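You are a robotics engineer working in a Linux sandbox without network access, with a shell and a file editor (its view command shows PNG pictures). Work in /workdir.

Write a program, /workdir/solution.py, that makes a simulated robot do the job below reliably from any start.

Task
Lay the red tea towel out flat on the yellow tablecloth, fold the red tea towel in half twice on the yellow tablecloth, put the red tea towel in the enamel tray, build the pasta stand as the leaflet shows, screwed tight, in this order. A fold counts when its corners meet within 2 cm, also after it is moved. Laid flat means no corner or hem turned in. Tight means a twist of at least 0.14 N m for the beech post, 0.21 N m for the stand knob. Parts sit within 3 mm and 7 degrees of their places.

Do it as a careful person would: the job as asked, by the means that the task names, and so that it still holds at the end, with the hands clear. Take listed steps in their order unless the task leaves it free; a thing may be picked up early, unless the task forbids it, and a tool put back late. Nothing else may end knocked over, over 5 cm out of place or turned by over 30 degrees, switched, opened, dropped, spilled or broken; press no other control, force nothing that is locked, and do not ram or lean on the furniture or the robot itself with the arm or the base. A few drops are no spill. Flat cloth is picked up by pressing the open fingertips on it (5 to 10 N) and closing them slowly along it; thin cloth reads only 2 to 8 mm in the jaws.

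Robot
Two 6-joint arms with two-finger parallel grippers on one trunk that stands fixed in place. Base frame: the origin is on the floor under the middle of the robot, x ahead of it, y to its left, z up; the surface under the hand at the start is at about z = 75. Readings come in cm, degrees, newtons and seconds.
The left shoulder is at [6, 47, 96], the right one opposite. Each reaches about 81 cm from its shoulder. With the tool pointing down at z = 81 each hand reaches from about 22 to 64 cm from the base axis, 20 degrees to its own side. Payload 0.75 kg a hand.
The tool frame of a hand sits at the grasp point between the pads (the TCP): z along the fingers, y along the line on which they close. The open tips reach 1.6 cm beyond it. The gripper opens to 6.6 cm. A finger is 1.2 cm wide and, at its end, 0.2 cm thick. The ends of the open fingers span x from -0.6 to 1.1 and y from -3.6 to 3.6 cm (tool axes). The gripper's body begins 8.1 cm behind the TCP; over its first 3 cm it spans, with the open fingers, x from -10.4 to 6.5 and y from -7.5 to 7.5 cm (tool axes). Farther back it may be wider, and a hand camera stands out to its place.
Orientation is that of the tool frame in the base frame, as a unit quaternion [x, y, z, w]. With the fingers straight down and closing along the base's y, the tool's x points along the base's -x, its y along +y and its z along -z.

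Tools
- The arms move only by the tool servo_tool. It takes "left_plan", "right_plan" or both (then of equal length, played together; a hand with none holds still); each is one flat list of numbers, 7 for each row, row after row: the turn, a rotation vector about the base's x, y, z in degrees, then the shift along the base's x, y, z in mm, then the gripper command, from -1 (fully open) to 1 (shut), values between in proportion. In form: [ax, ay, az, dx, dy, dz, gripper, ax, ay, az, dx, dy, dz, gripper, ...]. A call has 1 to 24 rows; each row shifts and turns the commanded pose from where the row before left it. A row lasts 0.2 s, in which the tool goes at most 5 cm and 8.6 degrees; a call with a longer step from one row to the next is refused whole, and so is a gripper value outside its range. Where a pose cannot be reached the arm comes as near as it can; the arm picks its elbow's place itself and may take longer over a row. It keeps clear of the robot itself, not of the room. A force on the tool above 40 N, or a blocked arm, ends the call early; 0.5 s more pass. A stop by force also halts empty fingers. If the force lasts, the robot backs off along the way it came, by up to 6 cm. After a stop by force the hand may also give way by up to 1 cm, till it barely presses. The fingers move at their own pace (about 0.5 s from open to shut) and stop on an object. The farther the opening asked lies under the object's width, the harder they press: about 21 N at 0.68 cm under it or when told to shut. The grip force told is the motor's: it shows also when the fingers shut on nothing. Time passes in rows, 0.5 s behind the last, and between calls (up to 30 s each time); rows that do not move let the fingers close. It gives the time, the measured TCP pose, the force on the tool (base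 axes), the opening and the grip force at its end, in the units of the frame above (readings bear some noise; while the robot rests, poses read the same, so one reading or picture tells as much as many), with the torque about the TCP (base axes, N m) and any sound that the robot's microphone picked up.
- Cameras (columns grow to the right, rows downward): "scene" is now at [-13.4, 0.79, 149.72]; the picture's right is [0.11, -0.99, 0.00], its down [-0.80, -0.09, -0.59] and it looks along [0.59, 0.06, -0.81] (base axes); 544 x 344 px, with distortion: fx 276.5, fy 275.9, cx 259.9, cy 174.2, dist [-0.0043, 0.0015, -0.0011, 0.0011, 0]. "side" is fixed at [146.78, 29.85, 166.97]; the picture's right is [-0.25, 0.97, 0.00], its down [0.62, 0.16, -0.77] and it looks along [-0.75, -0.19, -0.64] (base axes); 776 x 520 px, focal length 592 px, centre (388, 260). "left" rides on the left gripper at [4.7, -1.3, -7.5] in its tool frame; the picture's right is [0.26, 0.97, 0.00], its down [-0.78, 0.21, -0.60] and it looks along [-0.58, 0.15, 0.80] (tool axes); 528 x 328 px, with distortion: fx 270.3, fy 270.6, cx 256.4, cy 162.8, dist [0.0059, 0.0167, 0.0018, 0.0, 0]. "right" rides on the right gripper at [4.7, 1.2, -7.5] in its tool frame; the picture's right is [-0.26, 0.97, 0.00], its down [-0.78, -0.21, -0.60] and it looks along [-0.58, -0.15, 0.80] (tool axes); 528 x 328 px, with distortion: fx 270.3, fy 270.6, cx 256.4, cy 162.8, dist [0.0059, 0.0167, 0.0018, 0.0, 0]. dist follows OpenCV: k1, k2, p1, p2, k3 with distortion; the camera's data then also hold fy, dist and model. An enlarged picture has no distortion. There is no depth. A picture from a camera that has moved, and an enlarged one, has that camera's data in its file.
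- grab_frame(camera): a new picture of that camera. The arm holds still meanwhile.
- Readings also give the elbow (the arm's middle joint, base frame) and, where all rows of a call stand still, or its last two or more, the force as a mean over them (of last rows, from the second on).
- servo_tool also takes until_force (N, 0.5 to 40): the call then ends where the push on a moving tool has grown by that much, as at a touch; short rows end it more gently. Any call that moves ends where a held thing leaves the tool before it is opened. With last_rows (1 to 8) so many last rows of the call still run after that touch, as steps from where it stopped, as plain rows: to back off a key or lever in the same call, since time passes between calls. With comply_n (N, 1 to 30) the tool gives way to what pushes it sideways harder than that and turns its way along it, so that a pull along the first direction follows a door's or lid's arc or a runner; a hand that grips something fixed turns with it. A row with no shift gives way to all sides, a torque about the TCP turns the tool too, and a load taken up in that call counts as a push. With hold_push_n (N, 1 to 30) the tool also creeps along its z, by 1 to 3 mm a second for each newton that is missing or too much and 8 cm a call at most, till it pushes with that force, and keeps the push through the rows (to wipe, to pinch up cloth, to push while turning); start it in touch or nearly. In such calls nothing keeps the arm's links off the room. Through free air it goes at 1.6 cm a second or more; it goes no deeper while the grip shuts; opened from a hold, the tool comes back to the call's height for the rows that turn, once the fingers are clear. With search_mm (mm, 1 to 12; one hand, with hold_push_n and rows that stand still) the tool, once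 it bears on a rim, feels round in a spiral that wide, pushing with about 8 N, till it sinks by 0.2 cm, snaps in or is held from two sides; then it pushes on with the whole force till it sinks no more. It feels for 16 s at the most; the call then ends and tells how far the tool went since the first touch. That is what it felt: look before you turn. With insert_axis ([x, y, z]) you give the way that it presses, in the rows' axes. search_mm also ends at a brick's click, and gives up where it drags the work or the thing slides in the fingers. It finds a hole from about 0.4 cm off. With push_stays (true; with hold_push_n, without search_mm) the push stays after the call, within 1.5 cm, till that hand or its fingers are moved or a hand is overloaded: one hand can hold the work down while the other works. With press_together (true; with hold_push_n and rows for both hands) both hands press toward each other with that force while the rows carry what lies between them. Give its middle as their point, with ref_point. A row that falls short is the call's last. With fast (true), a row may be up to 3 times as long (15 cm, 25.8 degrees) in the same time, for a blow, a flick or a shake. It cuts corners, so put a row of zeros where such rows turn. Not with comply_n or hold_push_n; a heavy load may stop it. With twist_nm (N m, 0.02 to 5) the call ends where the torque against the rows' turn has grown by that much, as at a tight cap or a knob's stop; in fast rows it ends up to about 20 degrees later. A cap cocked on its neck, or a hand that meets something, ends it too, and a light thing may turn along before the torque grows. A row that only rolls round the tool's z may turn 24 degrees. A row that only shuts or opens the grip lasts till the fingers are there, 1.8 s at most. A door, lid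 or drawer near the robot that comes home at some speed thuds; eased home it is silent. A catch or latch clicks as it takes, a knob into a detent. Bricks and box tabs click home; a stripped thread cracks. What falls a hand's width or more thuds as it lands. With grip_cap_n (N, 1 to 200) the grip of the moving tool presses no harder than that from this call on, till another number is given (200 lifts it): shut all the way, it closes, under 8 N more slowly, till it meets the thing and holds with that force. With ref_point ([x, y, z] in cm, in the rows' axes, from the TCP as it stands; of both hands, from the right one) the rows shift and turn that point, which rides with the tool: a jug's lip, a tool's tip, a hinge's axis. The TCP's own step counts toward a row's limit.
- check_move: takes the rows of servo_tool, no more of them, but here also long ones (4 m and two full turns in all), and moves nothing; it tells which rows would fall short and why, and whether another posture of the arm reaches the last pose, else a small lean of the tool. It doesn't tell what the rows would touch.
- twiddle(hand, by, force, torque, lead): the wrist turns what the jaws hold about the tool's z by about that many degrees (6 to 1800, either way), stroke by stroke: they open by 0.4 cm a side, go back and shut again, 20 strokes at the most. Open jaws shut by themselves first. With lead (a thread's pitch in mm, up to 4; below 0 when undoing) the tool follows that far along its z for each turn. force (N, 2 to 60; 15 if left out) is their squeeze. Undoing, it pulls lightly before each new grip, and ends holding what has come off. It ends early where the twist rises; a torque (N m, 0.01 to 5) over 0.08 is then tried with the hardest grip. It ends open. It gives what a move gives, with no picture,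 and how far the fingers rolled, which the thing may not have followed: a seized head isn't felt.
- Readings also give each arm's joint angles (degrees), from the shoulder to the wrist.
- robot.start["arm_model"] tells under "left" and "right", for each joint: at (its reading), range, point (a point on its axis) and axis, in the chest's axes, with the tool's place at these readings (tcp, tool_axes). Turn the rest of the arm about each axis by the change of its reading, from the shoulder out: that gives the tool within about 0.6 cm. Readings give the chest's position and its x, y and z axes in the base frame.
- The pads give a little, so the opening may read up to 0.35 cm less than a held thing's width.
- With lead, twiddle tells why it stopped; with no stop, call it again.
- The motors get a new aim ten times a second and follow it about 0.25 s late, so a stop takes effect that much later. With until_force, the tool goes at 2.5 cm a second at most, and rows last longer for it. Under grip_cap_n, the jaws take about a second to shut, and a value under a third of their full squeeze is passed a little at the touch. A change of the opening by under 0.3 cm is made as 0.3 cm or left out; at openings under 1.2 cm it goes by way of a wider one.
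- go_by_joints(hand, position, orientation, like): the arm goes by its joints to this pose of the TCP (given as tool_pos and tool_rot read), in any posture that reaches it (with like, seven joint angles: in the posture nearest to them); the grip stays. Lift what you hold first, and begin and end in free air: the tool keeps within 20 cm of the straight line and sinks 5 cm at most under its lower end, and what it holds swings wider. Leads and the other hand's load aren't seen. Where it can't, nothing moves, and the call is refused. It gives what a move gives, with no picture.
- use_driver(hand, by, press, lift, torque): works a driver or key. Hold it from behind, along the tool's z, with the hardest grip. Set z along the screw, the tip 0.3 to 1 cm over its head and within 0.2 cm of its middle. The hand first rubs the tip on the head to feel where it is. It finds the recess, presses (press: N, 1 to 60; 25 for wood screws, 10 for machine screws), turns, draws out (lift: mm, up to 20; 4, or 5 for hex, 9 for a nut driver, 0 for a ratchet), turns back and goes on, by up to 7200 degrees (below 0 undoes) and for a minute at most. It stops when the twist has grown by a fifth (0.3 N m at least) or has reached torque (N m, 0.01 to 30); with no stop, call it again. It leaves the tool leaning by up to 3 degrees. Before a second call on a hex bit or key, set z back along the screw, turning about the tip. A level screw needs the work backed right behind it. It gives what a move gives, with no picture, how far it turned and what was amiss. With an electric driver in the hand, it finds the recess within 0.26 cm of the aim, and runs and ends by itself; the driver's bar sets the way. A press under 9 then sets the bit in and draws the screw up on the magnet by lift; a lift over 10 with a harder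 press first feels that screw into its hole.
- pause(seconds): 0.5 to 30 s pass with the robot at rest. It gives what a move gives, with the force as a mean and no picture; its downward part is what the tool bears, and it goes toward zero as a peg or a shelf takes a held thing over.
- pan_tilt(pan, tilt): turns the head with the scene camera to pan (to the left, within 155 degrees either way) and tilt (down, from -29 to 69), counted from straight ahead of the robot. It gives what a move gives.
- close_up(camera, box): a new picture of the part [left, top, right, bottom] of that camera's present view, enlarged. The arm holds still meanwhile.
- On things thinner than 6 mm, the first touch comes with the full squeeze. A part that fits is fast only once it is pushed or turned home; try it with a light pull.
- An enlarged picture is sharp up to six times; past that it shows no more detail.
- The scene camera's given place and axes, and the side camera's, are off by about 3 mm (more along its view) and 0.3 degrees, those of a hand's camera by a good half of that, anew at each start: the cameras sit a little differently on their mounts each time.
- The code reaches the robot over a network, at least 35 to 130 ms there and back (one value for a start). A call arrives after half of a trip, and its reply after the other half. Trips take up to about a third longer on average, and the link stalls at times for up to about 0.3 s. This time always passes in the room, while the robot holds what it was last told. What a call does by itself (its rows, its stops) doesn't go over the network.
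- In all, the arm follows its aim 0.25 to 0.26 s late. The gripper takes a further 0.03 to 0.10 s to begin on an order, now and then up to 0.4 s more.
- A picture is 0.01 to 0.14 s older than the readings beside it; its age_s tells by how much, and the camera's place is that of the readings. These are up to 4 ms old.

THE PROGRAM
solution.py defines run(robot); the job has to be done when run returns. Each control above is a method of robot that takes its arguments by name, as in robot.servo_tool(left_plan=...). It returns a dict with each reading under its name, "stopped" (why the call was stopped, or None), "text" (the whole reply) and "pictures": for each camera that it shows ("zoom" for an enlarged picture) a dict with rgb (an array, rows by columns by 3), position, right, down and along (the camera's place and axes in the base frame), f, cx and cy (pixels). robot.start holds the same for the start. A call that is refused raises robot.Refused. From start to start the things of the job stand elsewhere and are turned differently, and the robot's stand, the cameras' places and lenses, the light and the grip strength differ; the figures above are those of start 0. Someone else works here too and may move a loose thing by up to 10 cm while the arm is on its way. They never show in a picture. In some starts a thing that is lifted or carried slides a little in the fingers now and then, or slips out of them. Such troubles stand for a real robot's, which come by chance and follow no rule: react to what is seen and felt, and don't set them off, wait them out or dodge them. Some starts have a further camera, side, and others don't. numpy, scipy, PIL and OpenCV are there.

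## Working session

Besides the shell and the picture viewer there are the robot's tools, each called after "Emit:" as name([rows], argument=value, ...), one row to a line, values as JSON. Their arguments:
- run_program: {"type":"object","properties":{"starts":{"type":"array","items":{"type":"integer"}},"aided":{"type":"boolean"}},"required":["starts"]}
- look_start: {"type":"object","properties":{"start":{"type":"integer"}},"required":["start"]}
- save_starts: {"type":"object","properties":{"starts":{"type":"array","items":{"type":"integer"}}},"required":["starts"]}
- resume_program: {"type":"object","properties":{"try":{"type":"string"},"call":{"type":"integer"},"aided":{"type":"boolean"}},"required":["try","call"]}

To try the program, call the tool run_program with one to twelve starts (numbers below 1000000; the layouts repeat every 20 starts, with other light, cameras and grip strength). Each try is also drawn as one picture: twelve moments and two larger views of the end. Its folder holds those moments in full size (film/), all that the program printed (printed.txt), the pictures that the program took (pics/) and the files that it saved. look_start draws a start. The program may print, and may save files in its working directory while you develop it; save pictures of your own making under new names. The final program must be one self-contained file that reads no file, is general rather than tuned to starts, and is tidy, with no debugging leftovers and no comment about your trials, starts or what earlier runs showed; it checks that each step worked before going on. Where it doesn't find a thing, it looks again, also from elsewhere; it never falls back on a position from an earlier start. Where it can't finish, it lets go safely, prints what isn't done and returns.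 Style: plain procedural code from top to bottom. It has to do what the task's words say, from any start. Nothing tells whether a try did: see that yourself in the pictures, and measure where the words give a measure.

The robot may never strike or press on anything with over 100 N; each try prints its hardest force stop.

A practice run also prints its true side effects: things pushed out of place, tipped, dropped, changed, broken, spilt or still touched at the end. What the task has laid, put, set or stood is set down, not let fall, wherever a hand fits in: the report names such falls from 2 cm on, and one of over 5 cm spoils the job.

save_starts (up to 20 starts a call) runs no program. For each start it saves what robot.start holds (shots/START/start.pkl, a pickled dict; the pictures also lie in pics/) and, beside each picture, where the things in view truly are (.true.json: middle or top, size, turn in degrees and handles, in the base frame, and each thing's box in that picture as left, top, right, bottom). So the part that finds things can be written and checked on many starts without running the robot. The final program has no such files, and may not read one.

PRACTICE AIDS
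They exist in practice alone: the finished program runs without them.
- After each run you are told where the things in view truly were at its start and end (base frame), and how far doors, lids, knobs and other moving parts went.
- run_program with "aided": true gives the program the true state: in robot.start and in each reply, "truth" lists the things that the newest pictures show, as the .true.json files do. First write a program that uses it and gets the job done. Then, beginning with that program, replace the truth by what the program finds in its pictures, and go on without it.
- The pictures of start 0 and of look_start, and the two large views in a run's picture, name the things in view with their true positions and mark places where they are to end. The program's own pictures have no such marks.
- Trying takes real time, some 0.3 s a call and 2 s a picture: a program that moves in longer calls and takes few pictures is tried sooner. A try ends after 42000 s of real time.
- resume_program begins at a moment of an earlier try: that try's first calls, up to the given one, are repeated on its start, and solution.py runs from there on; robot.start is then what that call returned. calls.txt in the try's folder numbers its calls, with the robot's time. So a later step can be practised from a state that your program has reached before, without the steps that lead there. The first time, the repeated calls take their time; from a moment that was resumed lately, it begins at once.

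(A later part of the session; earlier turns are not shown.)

```bash
cd /workdir && cat src/core.py
```

```text
import cv2
import numpy as np
from scipy import fft
from scipy.optimize import least_squares
from scipy.spatial import ConvexHull
from scipy.spatial.transform import Rotation

# Lengths are in cm and angles in degrees, in the base frame as the scene camera sees it.
HANDS = ("left", "right")
JOINTS = [0, 1, 3, 4, 5, 6]
UP = np.array([0.0, 0.0, 1.0])
ORIGIN = np.zeros(3)
LEVEL = np.eye(3)
TABLE = 75.0
OPEN = 6.6
TIP = 1.6
REACH = 59.5  # from the shoulder to the wrist
PLAY = np.array([0.13, 1.05, 0.36, 0.1, 0.14, 0.12])  # how far each joint trails its aim by friction
SAG = np.array([0, 1.0, 0, 0, 0, 0])  # how far each joint hangs under its aim
STIFFNESS = np.array([3.0, 10.0, 10.0, 0.7, 2.0, 0.7])  # of the joints, in N cm per square degree

S = {}  # what is known of the robot and the things


class Failed(Exception):
    """A step could not be done."""


def need(done, what):
    if not done:
        raise Failed(what)


def attempt(step, *args, tries=3):
    """Does a step, and begins it again if it fails."""
    for _ in range(tries - 1):
        try:
            return step(*args)
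        except Failed as problem:
            print(f"Trying again: {problem}.")
            log('AGAIN', problem)
    return step(*args)


# ---------------------------------------------------------------- geometry

def vec(*a):
    return np.array(a, float)


def unit(v):
    v = np.asarray(v, float)
    return v / (np.linalg.norm(v, axis=-1, keepdims=True) + 1e-12)


def norm(v):
    return float(np.linalg.norm(v))


def rot(v):
    """Rotation matrix of a rotation vector."""
    return cv2.Rodrigues(np.radians(np.asarray(v, float)))[0]


def rotvec(R):
    return Rotation.from_matrix(R).as_rotvec(degrees=True)


def turn_onto(a, b):
    """The smallest rotation that takes the direction a to b."""
    normal = np.cross(unit(a), unit(b))
    return rot(unit(normal) * angle(a, b))


def angle(a, b):
    return float(np.degrees(np.arccos(np.clip(unit(a) @ unit(b), -1, 1))))


def heading(yaw):
    return vec(np.cos(np.radians(yaw)), np.sin(np.radians(yaw)), 0)


def bearing(v):
    return float(np.degrees(np.arctan2(v[1], v[0])))


def wrap(a, period=360):
    return (a + period / 2) % period - period / 2


def at_height(p, z):
    return vec(p[0], p[1], z)


def apart(a, b):
    """Level distance."""
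    return float(np.hypot(a[0] - b[0], a[1] - b[1]))


def tool(yaw, lean=0.0):
    """Fingers down, the hand camera looking toward yaw, the fingers leaning that way by lean."""
    return rot(yaw * UP) @ rot((0, -lean, 0)) @ np.diag([-1.0, 1.0, -1.0])


# ---------------------------------------------------------------- arm model

def forward(hand, q):
    """Tool position, tool axes and Jacobian at the joint angles q, as the motors tell them."""
    m = S["model"][hand]
    R, t = LEVEL, ORIGIN
    axes, points = [], []
    for a, c, d in zip(m["axis"], m["point"], q - m["at"]):
        axes.append(R @ a)
        points.append(R @ c + t)
        turn = rot(a * d)
        R, t = R @ turn, t + R @ (c - turn @ c)
    p, axes = R @ m["tcp"] + t, np.array(axes)
    return p, R @ m["axes"], np.vstack([np.radians(np.cross(axes, p - np.array(points))).T, axes.T])


def actual(hand, q, errors=None):
    """The same for the real arm: errors holds its joint offsets, its base's shift and tilt, and its sag."""
    e = S["errors"][hand] if errors is None else errors
    upper, fore, wrist = np.sin(np.radians([q[1] + 11, q[1] + q[2], q[1] + q[2] + q[4]]))
    p, R, J = forward(hand, q + e[:6] + vec(0, e[11] * (upper + fore - 1.4) / 2, e[12] * (fore - 1), 0, e[13] * wrist, 0))
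    tilt = rot((e[9], e[10], 0))
    return tilt @ (p - shoulder(hand)) + shoulder(hand) + e[6:9], tilt @ R, J


def shoulder(hand):
    return S["model"][hand]["point"][1]


def inverse(hand, p, R, q, model=actual, stiff=0.3):
    """Joint angles near q for a tool pose, and whether they reach it."""
    low, high = S["model"][hand]["range"].T
    weight = vec(1, 1, 1, stiff, stiff, stiff)
    q = np.array(q, float)
    for _ in range(40):
        p0, R0, J = model(hand, q)
        e = np.r_[p - p0, rotvec(R @ R0.T)] * weight
        if norm(e) < 0.002:
            break
        J = J * weight[:, None]
        step = np.linalg.solve(J.T @ J + 1e-4 * np.eye(6), J.T @ e)
        q = np.clip(q + step * min(1, 20 / (abs(step).max() + 1e-9)), low + 3, high - 3)
    return q, norm(e) < 0.05


def posture(hand, p, R):
    """Joint angles with the elbow up and the wrist bent down for a tool pose, or None."""
    m = S["model"][hand]
    way = bearing(p - 20 * R[:, 2] - shoulder(hand))
    base = m["at"][0] + wrap(way - bearing(m["point"][4] - shoulder(hand))) * np.sign(m["axis"][0][2])
    seeds = [vec(base, 25, 70, 0, 70, roll) for roll in range(-150, 151, 30)]
    q, reached = inverse(hand, p, R, min(seeds, key=lambda s: norm(rotvec(forward(hand, s)[1] @ R.T))))
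    return q if reached and q[2] > 24 and q[4] > 12 and abs(q[3]) < 110 else None


def setup(robot):
    start = robot.start
    S.clear()
    S.update(robot=robot, model={}, errors={}, mount={}, lens={}, q={}, slack={}, grip={}, opening={}, force={}, sights={}, held={},
             built=[], filled=[], strays=set())
    origin, axes = vec(*start["chest position"]), np.array(start["chest axes"], float).T
    for hand in HANDS:
        m = start["arm_model"][hand]
        S["model"][hand] = dict(
            at=vec(*m["at"])[JOINTS], range=np.array(m["range"])[JOINTS],
            point=np.array(m["point"])[JOINTS] @ axes.T + origin, axis=unit(np.array(m["axis"])[JOINTS] @ axes.T),
            tcp=axes @ m["tcp"] + origin, axes=Rotation.from_matrix(axes @ np.array(m["tool_axes"]).T).as_matrix())
        S["errors"][hand], S["slack"][hand], S["sights"][hand] = np.zeros(14), np.zeros(6), []
        S["grip"][hand] = start[hand + "_opening"]
    note(start)
    S["aim"] = {hand: forward(hand, S["q"][hand])[1] for hand in HANDS}


def note(reply):
    """Keeps the readings of a reply; the joint angles are sharpened by the finer tool readings."""
    for hand in HANDS:
        if hand + "_tool_pos" in reply:
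            q = vec(*reply[hand + "_joint angles"])[JOINTS]
            p, R, J = forward(hand, q)
            e = np.r_[reply[hand + "_tool_pos"] - p, rotvec(Rotation.from_quat(reply[hand + "_tool_rot"]).as_matrix() @ R.T)]
            weight = vec(5, 5, 5, 1, 1, 1)
            J = J * weight[:, None]
            S["q"][hand] = q + np.linalg.solve(J.T @ J + np.eye(6), J.T @ (e * weight))
            S["opening"][hand] = reply[hand + "_opening"]
            S["force"][hand] = vec(*reply.get(hand + "_mean force", reply[hand + "_contact_force"]))
            S["reply"] = reply
    return reply


def track(reply, args):
    """Follows how the tools are told to stand; a stop sets the aim of both arms to where they are."""
    for hand in HANDS:
        for turn in np.reshape(args.get(hand + "_plan", []), (-1, 7))[:, :3]:
            S["aim"][hand] = rot(turn) @ S["aim"][hand]
        if reply.get("stopped"):
            S["aim"][hand], S["slack"][hand] = forward(hand, S["q"][hand])[1], np.zeros(6)
    return reply


def call(name, **args):
    return track(note(getattr(S["robot"], name)(**args)), args)


def pose(hand):
    return actual(hand, S["q"][hand])[:2]


# ---------------------------------------------------------------- moving

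def row(a, b, opening, share=1.0):
    """A row of servo_tool that goes that share of the way from the aim a to the aim b."""
    turn, shift = rotvec(b[1] @ a[1].T), 10 * (b[0] - a[0])
    return [float(v) for v in (*turn * share, *shift * share, np.clip(1 - 2 * opening / OPEN, -1, 1))]


def still(openings):
    """Rows in which only the fingers move."""
    return sum((row((ORIGIN, LEVEL), (ORIGIN, LEVEL), opening) for opening in openings), [])


def go_to(hand, q):
    """Takes the arm to these joint angles by its joints; after this it is known exactly how the tool is aimed."""
    p, R, _ = forward(hand, q - SAG)
    call("go_by_joints", hand=hand, position=p.tolist(), orientation=Rotation.from_matrix(R).as_quat().tolist(), like=np.insert(q, 2, 0).tolist())
    S["aim"][hand], S["slack"][hand] = R, np.zeros(6)


def follow(ways, openings=None, rest=1, free=True, **options):
    """Takes the arms along ways, {hand: [joint angles, ...]}, in step, leading each joint by its friction.

    With free false, what an arm falls short of its way is remembered as the push that it keeps up.
    """
    S["grip"].update(openings or {})
    targets, runs, plans, size = {}, {}, {hand: [] for hand in ways}, 3 if options.get("fast") else 1
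    for hand, way in ways.items():
        q, slack, run = S["q"][hand], S["slack"][hand], np.zeros(6)
        targets[hand] = [q + slack]
        for k, step in enumerate(way):
            slack = np.clip(np.clip(slack, -PLAY, PLAY) + PLAY * (step - q) / 0.03, -PLAY, PLAY)
            targets[hand] += [q + slack] * (k == 0) + [step + slack]
            q, run = step, run * (run * (step - q) >= 0) + step - q
        runs[hand] = run
    aims = {hand: [forward(hand, q) for q in qs] for hand, qs in targets.items()}
    if all(abs(qs[1] - qs[0]).max() < 0.5 for qs in targets.values()):
        aims = {hand: poses[:1] + poses[2:] for hand, poses in aims.items()}
    for k in range(1, min(map(len, aims.values()))):
        whole = [row(poses[k - 1], poses[k], 0) for poses in aims.values()]
        n = int(max(max(norm(r[:3]) / 8.4, norm(r[3:6]) / 49) for r in whole) / size) + 1
        for hand, poses in aims.items():
            plans[hand] += row(poses[k - 1], poses[k], S["grip"][hand], 1 / n) * n
    plans = {hand + "_plan": rows + still([S["grip"][hand]] * rest) for hand, rows in plans.items()}
    for first in range(0, min(map(len, plans.values())), 24 * 7):
        reply = call("servo_tool", **{name: rows[first:first + 24 * 7] for name, rows in plans.items()}, **options)
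        if reply["stopped"]:
            break
    for hand, run in runs.items():
        slack = targets[hand][-1] - S["q"][hand]
        followed = (abs(run) > 0.7) | ((S["q"][hand] - ways[hand][-1] + run) * np.sign(run) > 0.1) & (abs(run) > 0.03)
        if not reply["stopped"]:
            S["slack"][hand] = np.where(followed, PLAY * np.sign(run), np.clip(slack, -PLAY, PLAY)) if free else slack
        if S["q"][hand][2] < 17:  # a straight elbow might go on to bend the wrong way
            log('STRAIGHT', hand, S["q"][hand], ways[hand][-1])
            go_to(hand, ways[hand][-1] + max(32 - ways[hand][-1][2], 0) * vec(0, -0.5, 1, 0, -0.5, 0))
    return reply


def lines(paths, step=3.0):
    """Joint angles along straight lines from where the tools are through their poses, {hand: [(p, R), ...]}, in step."""
    paths = {hand: [pose(hand), *poses] for hand, poses in paths.items()}
    ways = {hand: [S["q"][hand]] for hand in paths}
    for leg in range(1, min(map(len, paths.values()))):
        legs = {hand: (*path[leg - 1], path[leg][0] - path[leg - 1][0], rotvec(path[leg][1] @ path[leg - 1][1].T)) for hand, path in paths.items()}
        n = int(max(max(norm(by) / step, norm(turn) / min(max(7.5, 1.6 * step), 4 * step)) for _, _, by, turn in legs.values())) + 1
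        for hand, (p, R, by, turn) in legs.items():
            for k in range(1, n + 1):
                q, reached = inverse(hand, p + by * k / n, rot(turn * k / n) @ R, ways[hand][-1])
                if not reached and norm(actual(hand, q)[0] - p - by * k / n) > 0.7:
                    raise Failed(f"the {hand} arm does not reach {np.round(p + by).tolist()}")
                ways[hand].append(q)
    return {hand: way[1:] for hand, way in ways.items()}


def carry(paths, step=2.5, least=0.08, **options):
    """Takes what the hands hold along their paths, and tells whether they still hold it."""
    ways = lines(paths, step)
    for _ in range(4):
        stopped = follow(ways, **options)["stopped"]
        if not stopped or min(S["opening"][hand] for hand in ways) < least:
            break
        done = int(np.argmin(sum(np.linalg.norm(np.array(way) - S["q"][hand], axis=1) for hand, way in ways.items())))
        ways = {hand: way[min(done + 1, len(way) - 1):] for hand, way in ways.items()}
    return min(S["opening"][hand] for hand in ways) >= least


def straight(hand, poses, step=3.0):
    return lines({hand: poses}, step)[hand]


def move(hand, p, R=None, step=3.0, opening=None, **options):
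    R = pose(hand)[1] if R is None else R
    return follow({hand: straight(hand, [(np.array(p, float), R)], step)}, None if opening is None else {hand: opening}, **options)


def shift(hand, by, **options):
    return move(hand, pose(hand)[0] + by, **options)


def drawn_in(hand, p, R, spare=1.0):
    """The point p, drawn level toward the shoulder as far as it takes to reach it."""
    arm = p - 20 * R[:, 2] - shoulder(hand)
    room = np.sqrt((REACH - spare) ** 2 - arm[2] ** 2)
    return p - at_height(arm, 0) * max(0, 1 - room / apart(arm, ORIGIN))


def column(hand, q, height, step):
    """Joint angles that take the tool straight up from where it is at q to height."""
    p, R, _ = actual(hand, q)
    way = [q]
    for z in np.linspace(p[2], height, int(max(height - p[2], 0) / step + 0.9) + 1)[1:]:
        way.append(inverse(hand, drawn_in(hand, at_height(p, z), R), R, way[-1])[0])
    return way


def route(hand, p, R, height, step):
    """Joint angles that take the tool up to height, across by the joints, and down to the pose."""
    goal = posture(hand, np.array(p, float), R)
    if goal is None:
        raise Failed(f"the {hand} arm does not reach {np.round(p).tolist()}")
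    way, down = column(hand, S["q"][hand], height, step), column(hand, goal, height, step)[::-1]
    q0, a, b = way[-1], actual(hand, way[-1])[0], actual(hand, down[0])[0]
    n = int(max(1.2 * norm(b - a) / step, abs(down[0] - q0).max() / (2 * step))) + 1
    for k in range(1, n + 1):
        q = q0 + (down[0] - q0) * k / n
        here, axes, _ = actual(hand, q)
        way.append(inverse(hand, at_height(here, max(here[2], a[2] + (b[2] - a[2]) * k / n)), axes, q)[0])
    return way[1:] + down[1:]


def together(ways, openings=None, **options):
    """Follows ways of unequal length."""
    n = max(map(len, ways.values()))
    return follow({hand: way + way[-1:] * (n - len(way)) for hand, way in ways.items()}, openings, **options)


def travel(goals, height=0.0, step=4.5, opening=None, **options):
    """Takes the tools through free air, at height or above, to their poses, {hand: (p, R)}."""
    openings = None if opening is None else dict.fromkeys(goals, opening)
    reply = together({hand: route(hand, p, R, height, step) for hand, (p, R) in goals.items()}, openings, **options)
    need(not reply["stopped"], "an arm was stopped on its way")


def rise(hands, height, step=4.0, **options):
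    return together({hand: column(hand, S["q"][hand], height, step) for hand in hands}, **options)


def settle(hand, p, R, within=0.06, point=ORIGIN, tries=6, along=ORIGIN):
    """Brings the tool, and most exactly its point (tool axes), to the pose against the joints' friction; errors along matter less."""
    scale = LEVEL - 0.75 * np.outer(along, along)
    for _ in range(tries):
        here, axes, J = actual(hand, S["q"][hand])
        off, turned = p + R @ point - here - axes @ point, rotvec(R @ axes.T)
        if norm(scale @ off) < within and norm(turned) < 0.6 + 3 * within:
            return True
        if norm(off) > 0.8 or norm(turned) > 2:
            move(hand, p, R, step=0.8)
            continue
        J = np.vstack([scale @ (J[:3] + np.radians(np.cross(J[3:].T, axes @ point)).T), 0.06 * J[3:]])
        wanted, best = np.r_[scale @ off, 0.06 * turned], None
        for choice in range(1, 64):
            used = np.array([choice >> j & 1 for j in range(6)], bool)
            step = np.zeros(6)
            step[used] = np.linalg.lstsq(J[:, used], wanted, rcond=None)[0]
            doubt = 0.04 + np.maximum(0.14 - abs(step), 0) + 0.08 * abs(np.sign(step) * PLAY - S["slack"][hand])
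            cost = norm(J @ step - wanted) ** 2 + norm(doubt * used * np.linalg.norm(J, axis=0)) ** 2
            if best is None or cost < best[0]:
                best = cost, step
        follow({hand: [S["q"][hand] + best[1]]})
    return False


def reach(goals, within=0.4, step=3.0, **options):
    """Moves straight to the poses, {hand: (p, R)}, and moves on if the soft joints leave a tool short of its pose."""
    for _ in range(3):
        reply = follow(lines({hand: [goal] for hand, goal in goals.items()}, step), **options)
        goals = {hand: goal for hand, goal in goals.items() if norm(pose(hand)[0] - goal[0]) > within}
        if reply["stopped"] or not goals:
            break
    return reply


def pushed(hand, way):
    """Notes that the joints are loaded by a push of the tool along way."""
    torque = actual(hand, S["q"][hand])[2][:3].T @ unit(way)
    S["slack"][hand] = PLAY * np.clip(torque / 0.1, -1, 1)


def bias(hand, push):
    """Takes the lead out of the joints and sets their aims so that the tool pushes with that force where it is."""
    q = S["q"][hand]
    aim = q + actual(hand, q)[2][:3].T @ push / STIFFNESS
    rows = row(forward(hand, q + S["slack"][hand]), forward(hand, aim), S["grip"][hand])
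    if not call("servo_tool", **{hand + "_plan": rows})["stopped"]:
        S["slack"][hand] = aim - S["q"][hand]


def grip(hand, opening, **options):
    """Moves only the fingers, and returns the opening that they reach."""
    S["grip"][hand] = opening
    call("servo_tool", **{hand + "_plan": still([opening] * 2)}, **options)
    return S["opening"][hand]
```

```bash
cd /workdir && cat src/cloth.py src/main.py src/dev.py src/x.py src/e34.py src/e37.py; cat build.py mk.sh st.sh fl.sh
```

```text
# ---------------------------------------------------------------- seeing the towel

AREA, CELL = ((16, 80), (-2, 76)), 0.2
TOWEL = (38.0, 28.0)
TRAY, RIM = (24.6, 19.1), 2.9


def disc(radius):
    n = 2 * int(round(radius / CELL)) + 1
    return cv2.getStructuringElement(cv2.MORPH_ELLIPSE, (n, n))


def cells(points):
    """Rows and columns in a map of the area."""
    return (np.asarray(points)[..., :2] - vec(AREA[0][0], AREA[1][0])) / CELL


def places(cells, z=TABLE):
    xy = np.asarray(cells) * CELL + vec(AREA[0][0], AREA[1][0])
    return np.concatenate([xy, np.full_like(xy[..., :1], z)], -1)


def largest(mask):
    """The outline of the largest patch of a map, as rows and columns."""
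    outlines = cv2.findContours(mask.astype(np.uint8), cv2.RETR_EXTERNAL, cv2.CHAIN_APPROX_NONE)[0]
    return max(outlines, key=cv2.contourArea)[:, 0, ::-1] if outlines else np.zeros((0, 2), int)


def filled(outline, like):
    return cv2.fillPoly(np.zeros(like.shape[:2], np.uint8), [np.round(outline[:, ::-1]).astype(np.int32)], 1) > 0


def tints(rgb, shown):
    """How much redder, bluer and lighter than the tablecloth each place is."""
    r, g, b = np.log(cv2.GaussianBlur(rgb.astype(np.float32) + 6, (0, 0), 0.7)).transpose(2, 0, 1)
    yellow = shown & (r - g < 0.35) & (g - b > 0.2) & (r > 4.7)
    return [c - np.median(c[yellow if yellow.any() else shown]) for c in (r - g, b - g, r)]


def table_map(pic, z=TABLE + 0.2):
    """Maps of where the picture shows the towel and the bare tablecloth."""
    rgb, _, shown = top_view(pic, z, CELL, AREA)
    redder, bluer, lighter = tints(rgb, shown)
    red = shown & (redder > 0.3) & (bluer > 0.12) & (lighter > -1.1)
    checks = largest(cv2.morphologyEx(red.astype(np.uint8), cv2.MORPH_CLOSE, disc(1.3)))
    towel = np.zeros_like(red)
    if len(checks) > 40:
        core = filled(checks, red)
        near = cv2.dilate(core.astype(np.uint8), disc(1.0)) > 0
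        usual = np.median(bluer[core])
        pale = (bluer > 0.55 * usual) & (bluer < usual + 0.09) & (lighter > -0.33)
        towel = filled(largest(cv2.morphologyEx((core | near & pale).astype(np.uint8), cv2.MORPH_OPEN, disc(0.2))), red)
    bare = shown & (abs(redder) < 0.2) & (bluer < 0.13 + 0.25 * np.minimum(lighter, 0))
    return dict(towel=towel, bare=bare, shown=shown, rgb=rgb, tints=(redder, bluer, lighter))


def four_corners(outline):
    """The four points of an outline that span the most of it, counter-clockwise from above."""
    hull = outline[ConvexHull(outline).vertices].astype(float)
    gap = hull[None] - hull[:, None]
    side = gap[:, :, None, 0] * gap[:, None, :, 1] - gap[:, :, None, 1] * gap[:, None, :, 0]
    a, c = np.unravel_index(np.argmax(side.max(2) - side.min(2)), side.shape[:2])
    return hull[[a, side[a, c].argmin(), c, side[a, c].argmax()]]


def corner_at(outline, guess, a, b):
    """The corner near guess whose edges leave it along a and b, and how much of its tip is missing; or None."""
    near = outline[np.linalg.norm(outline - guess, axis=1) < 10]
    if len(near) < 30:
        return None
    tip, sides = near[np.argmin(near @ (a + b))], []
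    for along, inward in ((a, b), (b, a)):
        far, off = (outline - tip) @ along, (outline - tip) @ inward
        on = (far > 3) & (far < 8) & (abs(off) < 3)
        if on.sum() < 12:
            return None
        slope, first = np.polyfit(far[on], off[on], 1)
        sides.append((tip + first * inward, along + slope * inward))
    (p, u), (q, v) = sides
    corner = p + u * np.linalg.lstsq(np.c_[u, -v], q - p, rcond=None)[0][0]
    return corner, np.linalg.norm(near - corner, axis=1).min()


def sharp_corners(outline, corners):
    """The corners of a four-sided outline more exactly, and the most that is missing of their tips."""
    found = [corner_at(outline, corners[k], unit(corners[k - 1] - corners[k]), unit(corners[k - 3] - corners[k])) or (corners[k], 9.0) for k in range(4)]
    return np.array([p if cut < 2 else corner for (p, cut), corner in zip(found, corners)]), max(cut for _, cut in found)


def sides_of(corners):
    return np.linalg.norm(np.roll(corners, -1, 0) - corners, axis=1)


def free_area(m):
    """Where the table begins along x, and where the board with the stand's parts ends along y."""
    _, bluer, lighter = m["tints"]
    seen = m["shown"] & ~(cv2.dilate(m["towel"].astype(np.uint8), disc(1.0)) > 0)
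    found = []
    for axis, tint, box in ((0, lighter, ((17, 8), (30, 60))), (1, lighter / 3 - bluer, ((30, -1), (56, 20)))):
        (top, left), (bottom, right) = cells(box).astype(int)
        steps = np.ma.masked_array(cv2.Sobel(cv2.GaussianBlur(tint, (0, 0), 1.5), -1, axis, 1 - axis), ~seen)[top:bottom, left:right]
        found.append(box[0][axis] + CELL * np.argmax(steps.filled(0).mean(1 - axis)) + 0.3)
    return found


def rim_near(blue, outline):
    """How well the tray's rim fits the blue places round that outline, and the tray's middle and the way its length points."""
    box = cv2.boxPoints(cv2.minAreaRect(outline.astype(np.float32)))
    best = at_height(places(box.mean(0)), TABLE), wrap(bearing(max(box[1] - box[0], box[2] - box[1], key=norm)), 180)
    for step in (0.5, 0.15):
        line = np.arange(-6, 7) * step
        tries = [(best[0] + vec(x, y, 0), best[1] + 2 * a) for x in line for y in line for a in line[::2]]
        scores = sample(cv2.GaussianBlur(blue, (0, 0), 0.8 * step / CELL), cells([border(*t, TRAY, 2) for t in tries])[..., ::-1]).mean(1)
        best = tries[np.argmax(scores)]
    return scores.max(), best


def tray_in(pic):
    """The middle of the tray, empty or with the towel in it, and the way its length points; or None."""
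    m = table_map(pic, TABLE + RIM)
    redder, bluer, lighter = m["tints"]
    white = m["shown"] & (bluer > 0.2) & (redder < 0.02) & (lighter > -0.45) & ~m["towel"]
    found = [(0.04, None)]
    for dish in (white.astype(np.uint8), cv2.morphologyEx((white | m["towel"]).astype(np.uint8), cv2.MORPH_CLOSE, disc(1.5))):
        outline = largest(cv2.morphologyEx(dish, cv2.MORPH_OPEN, disc(1.5)))
        if len(outline) > 200 and (filled(outline, white) & white).sum() > 60 / CELL ** 2:
            blue = bluer - redder - np.median((bluer - redder)[filled(outline, white) & white])
            found.append(rim_near(np.clip(blue, 0, 0.2) * ~m["towel"], outline))
    log('rim', [round(float(f[0]), 3) for f in found])
    return max(found, key=lambda f: f[0])[1]


def rectangle(middle, yaw, size):
    """Corners counter-clockwise from the near right one."""
    return middle + np.array([a * size[0] * heading(yaw) + b * size[1] * heading(yaw + 90) for a, b in ((-1, -1), (1, -1), (1, 1), (-1, 1))]) / 2


def border(middle, yaw, size, gap=0.0):
    """Points along the sides of a rectangle, but not within gap of its corners."""
    corners = rectangle(middle, yaw, size)
    ends = [(a + gap * unit(b - a), b - gap * unit(b - a)) for a, b in zip(corners, np.roll(corners, -1, 0))]
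    return np.vstack([np.linspace(a, b, 14) for a, b in ends])


def stripes(pic, edge, way, length):
    """How pale and how blue five bands are, at each mm of that length from the line between two points on."""
    start = at_height(edge[0], TABLE + 0.2) + np.outer(np.linspace(0.04, 0.96, 100), edge[1] - edge[0])
    grid = start + np.arange(0, length, 0.1)[:, None, None] * way
    r, g, b = np.log(sample(pic["rgb"].astype(np.float32) + 6, project(pic, grid))).reshape(len(grid), 5, -1, 3).mean(2).T
    return g - r, b - g


def pattern_of(towel):
    """The towel's pattern in five bands, each from its far edge to its near one."""
    c = towel["corners"]
    way = unit(c[0] + c[3] - c[1] - c[2])
    pattern = []
    for pale, blue in zip(*stripes(towel["pic"], c[1:3] - 3 * way, way, sides_of(c)[::2].max() + 6)):
        off = np.r_[np.flatnonzero(blue < (blue[:8].mean() + np.median(blue)) / 2), 0, len(blue)]
        pattern.append(pale[off[off < 80].max() + 1:off[off > len(blue) - 80].min()].copy())
    log('pattern', [len(band) for band in pattern])
    return pattern


def place_in(pattern, piece, guess):
    """Where, near guess, a piece of the pattern begins at the right and at the left side."""
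    found = {}
    for band, beside in ((2, None), (1, 2), (0, 1), (3, 2), (4, 3)):
        match = cv2.matchTemplate(pattern[band].copy(), piece[band].copy(), cv2.TM_CCOEFF_NORMED).ravel()
        found[band] = 0.1 * np.argmax(match - 0.1 * (0.1 * np.arange(len(match)) - found.get(beside, guess)) ** 2)
    log('bands', vec(*[found[k] for k in range(5)]), 'guess', guess)
    return vec(found[0], found[4])


# ---------------------------------------------------------------- the job

def get_ready():
    """Finds the stand's parts, and learns from looking at them where each arm truly is."""
    mount_cameras(S["robot"].start)
    survey()
    for hand in HANDS:
        calibrate(hand, VIEWS[hand])
        log(hand, S['errors'][hand])
        park(hand)
    checkpoint('cal')


def give_up():
    """Sets down what the hands hold, and takes them clear."""
    for hand in HANDS:
        try:
            if S["grip"][hand] < S["opening"][hand] - 0.08 and tips(hand)[2] > TABLE + 2:
                shift(hand, (TABLE + 2 - tips(hand)[2]) * UP, until_force=12)
            let_go(hand, width=OPEN)
            park(hand, height=min(pose(hand)[0][2] + 6, TABLE + 40))
        except (Failed, S["robot"].Refused) as problem:
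            print(f"The {hand} hand stays where it is: {problem}.")


def run(robot):
    setup(robot)
    undone = ["laying the towel flat, folding it twice and putting it in the tray", "building the pasta stand"]
    try:
        get_ready()
        for step in (tidy_towel, build_stand):
            step()
            undone.pop(0)
        print("The folded towel is in the tray and the pasta stand is built.")
    except (Failed, robot.Refused) as problem:
        log('FAILED', problem); checkpoint('failed')
        give_up()
        print(f"Stopped, because {problem}. Not done: {'; '.join(undone)}.")


import pickle, base64, zlib, traceback, time
np.set_printoptions(precision=2, suppress=True, linewidth=200)
T0 = time.time()
def log(*a):
    with open('log.txt', 'a') as f:
        print(f"[{S.get('reply', {}).get('time_s', 0):.0f}#{S.get('calls', 0)} {time.time()-T0:.0f}]", *[round(x, 2) if isinstance(x, float) else x for x in a], file=f)
def lean_copy(x):
    if isinstance(x, dict):
        return {k: lean_copy(v) for k, v in x.items() if k not in ('robot', 'pictures', 'truth') and not isinstance(k, tuple) and not (k == 'rgb' and 'eye' in x)}
    if isinstance(x, list): return [lean_copy(v) for v in x]
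    return x
def checkpoint(name):
    pickle.dump(lean_copy(S), open(f'cp_{name}.pkl', 'wb')); log('checkpoint', name)
def dump(name, x):
    pickle.dump(x, open(name + '.pkl', 'wb'))
LIMIT = 900
def call(name, **args):
    if time.time() - T0 > LIMIT: checkpoint('limit'); raise RuntimeError('time limit')
    r = track(note(getattr(S["robot"], name)(**args)), args)
    S['calls'] = S.get('calls', 0) + 1
    if 'truth' in r: S['truth'] = r['truth']
    if r.get('stopped'): log('  stopped:', name, str(r['stopped'])[:150])
    return r
def truth(name=None):
    t = S['truth']; t = t['things'] if isinstance(t, dict) else t
    return t if name is None else next((o for o in t if name in o['name']), None)
def resume(robot):
    if not STATE: return False
    S.clear(); S.update(pickle.loads(zlib.decompress(base64.b64decode(STATE)))); S['robot'] = robot
    S.setdefault('held', {}); S.setdefault('built', []); S.setdefault('filled', []); S.setdefault('strays', set()); S.setdefault('aim', {h: forward(h, S['q'][h] + S['slack'][h])[1] for h in HANDS})
    return True
def keep(name, pic):
    dump(f"pic_{S['calls']:04d}_{name}", {k: v for k, v in pic.items() if not isinstance(k, tuple)})
    return pic
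_look = look
def look(camera, *a, **k):
    return keep(camera, _look(camera, *a, **k))
_follow = follow
def follow(ways, *a, **k):
    before = {h: (S['q'][h].copy(), S['slack'][h].copy()) for h in ways}
    r = _follow(ways, *a, **k)
    with open('moves.pkl', 'ab') as f:
        pickle.dump((S['calls'], before, {h: np.array(w) for h, w in ways.items()}, {h: (S['q'][h], S['slack'][h], S['force'][h], r[h + '_moment']) for h in ways}, k), f)
    return r
def text2(r):
    for l in r['text'].split('\n'):
        if any(k in l.lower() for k in ('sound', 'click', 'crack', 'thud', 'heard')): log('   |', l[:200])
def begin(robot, hands=HANDS):
    if resume(robot): return
    setup(robot); mount_cameras(robot.start); survey()
    log({k: v[0] for k, v in S['parts'].items()})
    for hand in hands:
        r = calibrate(hand, VIEWS[hand]); log(hand, len(r) // 6, S['errors'][hand], float(np.sqrt((r ** 2).mean())))
        park(hand)
    checkpoint('cal')
OFF = vec(0.4, 0.25, 0)
def tc():
    t = truth('tea towel'); c = np.array(t['own_corners'])[[1, 2, 3, 0]] + OFF
    return c
def tw(name, seen=None, side=False):
    if side: sv(name)
    try:
        t = truth('tea towel'); c = tc()
        log(name, *[' '.join(f'{v:.1f}' for v in p) + ' |' for p in c], 'open', t['lies_open'], 'top', t['top_z'], '' if seen is None else 'seen ' + ' '.join('-' if p is None else '(%.1f %.1f)' % tuple((p[0] if isinstance(p, tuple) else p)[:2]) for p in seen))
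    except Exception as e: log(name, 'no truth', seen)
def errs(name, pairs=((0, 1), (3, 2), (0, 3), (1, 2), (0, 2), (1, 3))):
    t = tc(); log('   ERR', name, *[f"{a}{b}:{np.linalg.norm(t[a] - t[b]):.1f}({(t[a] - t[b])[0]:.1f},{(t[a] - t[b])[1]:.1f})" for a, b in pairs])
def sv(name):
    if not S.get('noside'):
        try: dump(f"pic_{S['calls']+1:04d}_{name}_s", call('close_up', camera='side', box=[330, 130, 690, 371])['pictures']['zoom']['rgb'])
        except Exception as e: log(e)
def hs(name=''):
    log('   ', name, *[f"{h} {tips(h).round(1)} t{np.degrees(pose(h)[1][2, 1]):.2f} o{S['opening'][h]} F{S['force'][h].round(1)}" for h in S.get('hs', HANDS)])
def fresh(robot):
    old = pickle.loads(zlib.decompress(base64.b64decode(STATE)))
    setup(robot); mount_cameras(robot.start)
    for k in ('errors', 'mount', 'parts'): S[k] = old[k]
    follow(lines({'left': [(shoulder('left') + vec(27, 12, 3), tool(20))], 'right': [(shoulder('right') + vec(22, 33, 3), tool(50))]}, 4.5)); point_head(8, 50)
def again(robot, calls):
    # resume at any call: calibration from the stored state, readings from robot.start
    resume(robot); note(robot.start); S['calls'] = calls
    for h in HANDS:
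        S['slack'][h] = np.zeros(6); S['grip'][h] = 0 if S['opening'][h] < 1.5 else S['opening'][h]
def tp(name):
    if name == 'rod':
        h = truth('hub'); rods = [o for o in S['truth'] if 'rod' in o['name'] and o['centre'][2] > 80]
        return h and log('   rods', *[f"{bearing(vec(*o['centre']) - h['centre']):.0f}:{ROD + FACE - apart(o['centre'], h['centre']):.2f}/{o['tilt']}" for o in rods])
    for o in S['truth']:
        if name in o['name']: log('   true', o['name'], np.array(o['centre']) + OFF, {k: v for k, v in o.items() if k not in ('name', 'centre', 'size', 'box')})
def sz(name, p, r=15):
    try:
        c = prepared(call('grab_frame', camera='side')['pictures']['side']) if 'side' not in S['lens'] else S['lens']['side']
        S['lens']['side'] = c; u = project(c, p); w = max(r * c['f'] / norm(p - c['eye']), 44)
        dump(f"pic_{S['calls']+1:04d}_{name}_s", call('close_up', camera='side', box=[int(u[0] - 1.49 * w), int(u[1] - w), int(u[0] + 1.49 * w), int(u[1] + w)])['pictures']['zoom']['rgb'])
    except Exception as e: log(e)
def text(r): log('   |', ' '.join(l for l in r['text'].split('\n') if not any(k in l for k in ('_tool_', 'elbow', 'joint', 'chest', 'head pan', 'time_s', 'right_')))[:600])
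def top_check(pattern, lengths, over):
    c = see_towel()['corners']; total = lengths - 2 * (c[1:3, 0] - S['edge'] + 0.5)
    sides, top = overhang([b[::-1] for b in pattern], total - 0.7 - over)
    log('TOP', top, 'bottom', over, 'total', total, 'sides', sides[:, 1])
def errs(name):
    t = tc(); d = {(a, b): t[a] - t[b] for a, b in ((0, 1), (3, 2), (0, 3), (1, 2), (0, 2), (1, 3))}
    d = {k: v for k, v in d.items() if norm(v) < 12}
    if d: log('   ERR', name, *[f"{a}{b}:{norm(v):.1f}({v[0]:.1f},{v[1]:.1f})" for (a, b), v in d.items()])
def close2(drifts, push, gentle):
    for _ in range(3):
        openings = np.linspace(max(S["opening"][hand] for hand in drifts), 1.9, 9)
        if bear({hand: sum((row((ORIGIN, LEVEL), ((a - b) * drift, LEVEL), b) for a, b in zip(openings, openings[1:])), []) for hand, drift in drifts.items()}, push):
            break
    follow(lines({hand: [(pose(hand)[0] + 0.3 * UP, pose(hand)[1])] for hand in drifts}), rest=0)
    S["grip"].update(dict.fromkeys(drifts, 0))
    call("servo_tool", **{hand + "_plan": still([0]) for hand in drifts})
    hs('shut')
LIMIT = 1200
def run(robot):
    resume(robot); S["board"] += np.random.uniform(-0.2, 0.2)
    try:
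        fold(*TOWEL, 1); draw_up(19); c = see_towel()['corners']; errs('F1'); sz('f1', c.mean(0), 15); checkpoint('fold1')
        turn_round(); c = see_towel()['corners']; errs('TURNED'); checkpoint('turned')
        fold(28, 19, 2); draw_up(14); c = see_towel()['corners']; errs('F2'); sz('f2', c.mean(0), 12); checkpoint('fold2')
        draw_into_tray()
    except Failed as e: log('FAILED', e)
LIMIT = 1200
def run(robot):
    resume(robot); S["board"] += np.random.uniform(-0.2, 0.2)
    try:
        fold(28, 19, 2); draw_up(14); c = see_towel()['corners']; errs('F2'); sz('f2', c.mean(0), 10); checkpoint('fold2')
        draw_into_tray()
    except Failed as e: log('FAILED', e)
import sys,zlib,base64,pickle
# build.py exp [checkpoint.pkl]
parts=['core','vision','parts','cloth','towel','stand','main']
import os
s=''.join(open(f'src/{p}.py').read() for p in parts if os.path.exists(f'src/{p}.py'))
if len(sys.argv)>1:
    st=''
    if len(sys.argv)>2:
        raw=open(sys.argv[2],'rb').read();st=base64.b64encode(zlib.compress(raw)).decode();print('call',pickle.loads(raw)['calls'])
    s+=open('src/dev.py').read()+f'STATE={st!r}\n'+open(f'src/{sys.argv[1]}.py').read()
open('solution.py','w').write(s);compile(s,'solution.py','exec')
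#!/bin/sh
# mk.sh EXP [cp]: x.py + exp
cat src/x.py src/$1.py > src/_e.py && python3 build.py _e ${2:-runs/011_start0/cp_cal.pkl}
#!/bin/sh
# short fold log
./fl.sh $1 'low \| taken\|upright\|push left\| dip\|hang left\|sides \[[12][0-9.]* [12]\|ERR now\|OVER' | tail -n +4 | grep -v "^#[0-9]* seen"
#!/bin/sh
# fold log
for r in runs/$1*; do echo $r; grep -v "exact\|bear\|vacated\|bands\|checkpoint\|stroked\|spread\|upright left\|drawn left\|taken left\| tray \| rim\|pattern${2:+\\|$2}" $r/log.txt | sed -e 's/ F\[[^]]*\]//g' -e 's/ 75\.[0-4] |/|/g' -e 's/ | */|/g' -e 's/  */ /g' -e 's/ *open [0-9.]* top [0-9.]*//' -e 's/^\[[0-9]*\(#[0-9]*\) [0-9]*\]/\1/' -e 's/ t-\?[0-9.]* o/ o/g' | cut -c1-150; cat $r/printed.txt | tail -3; done
```

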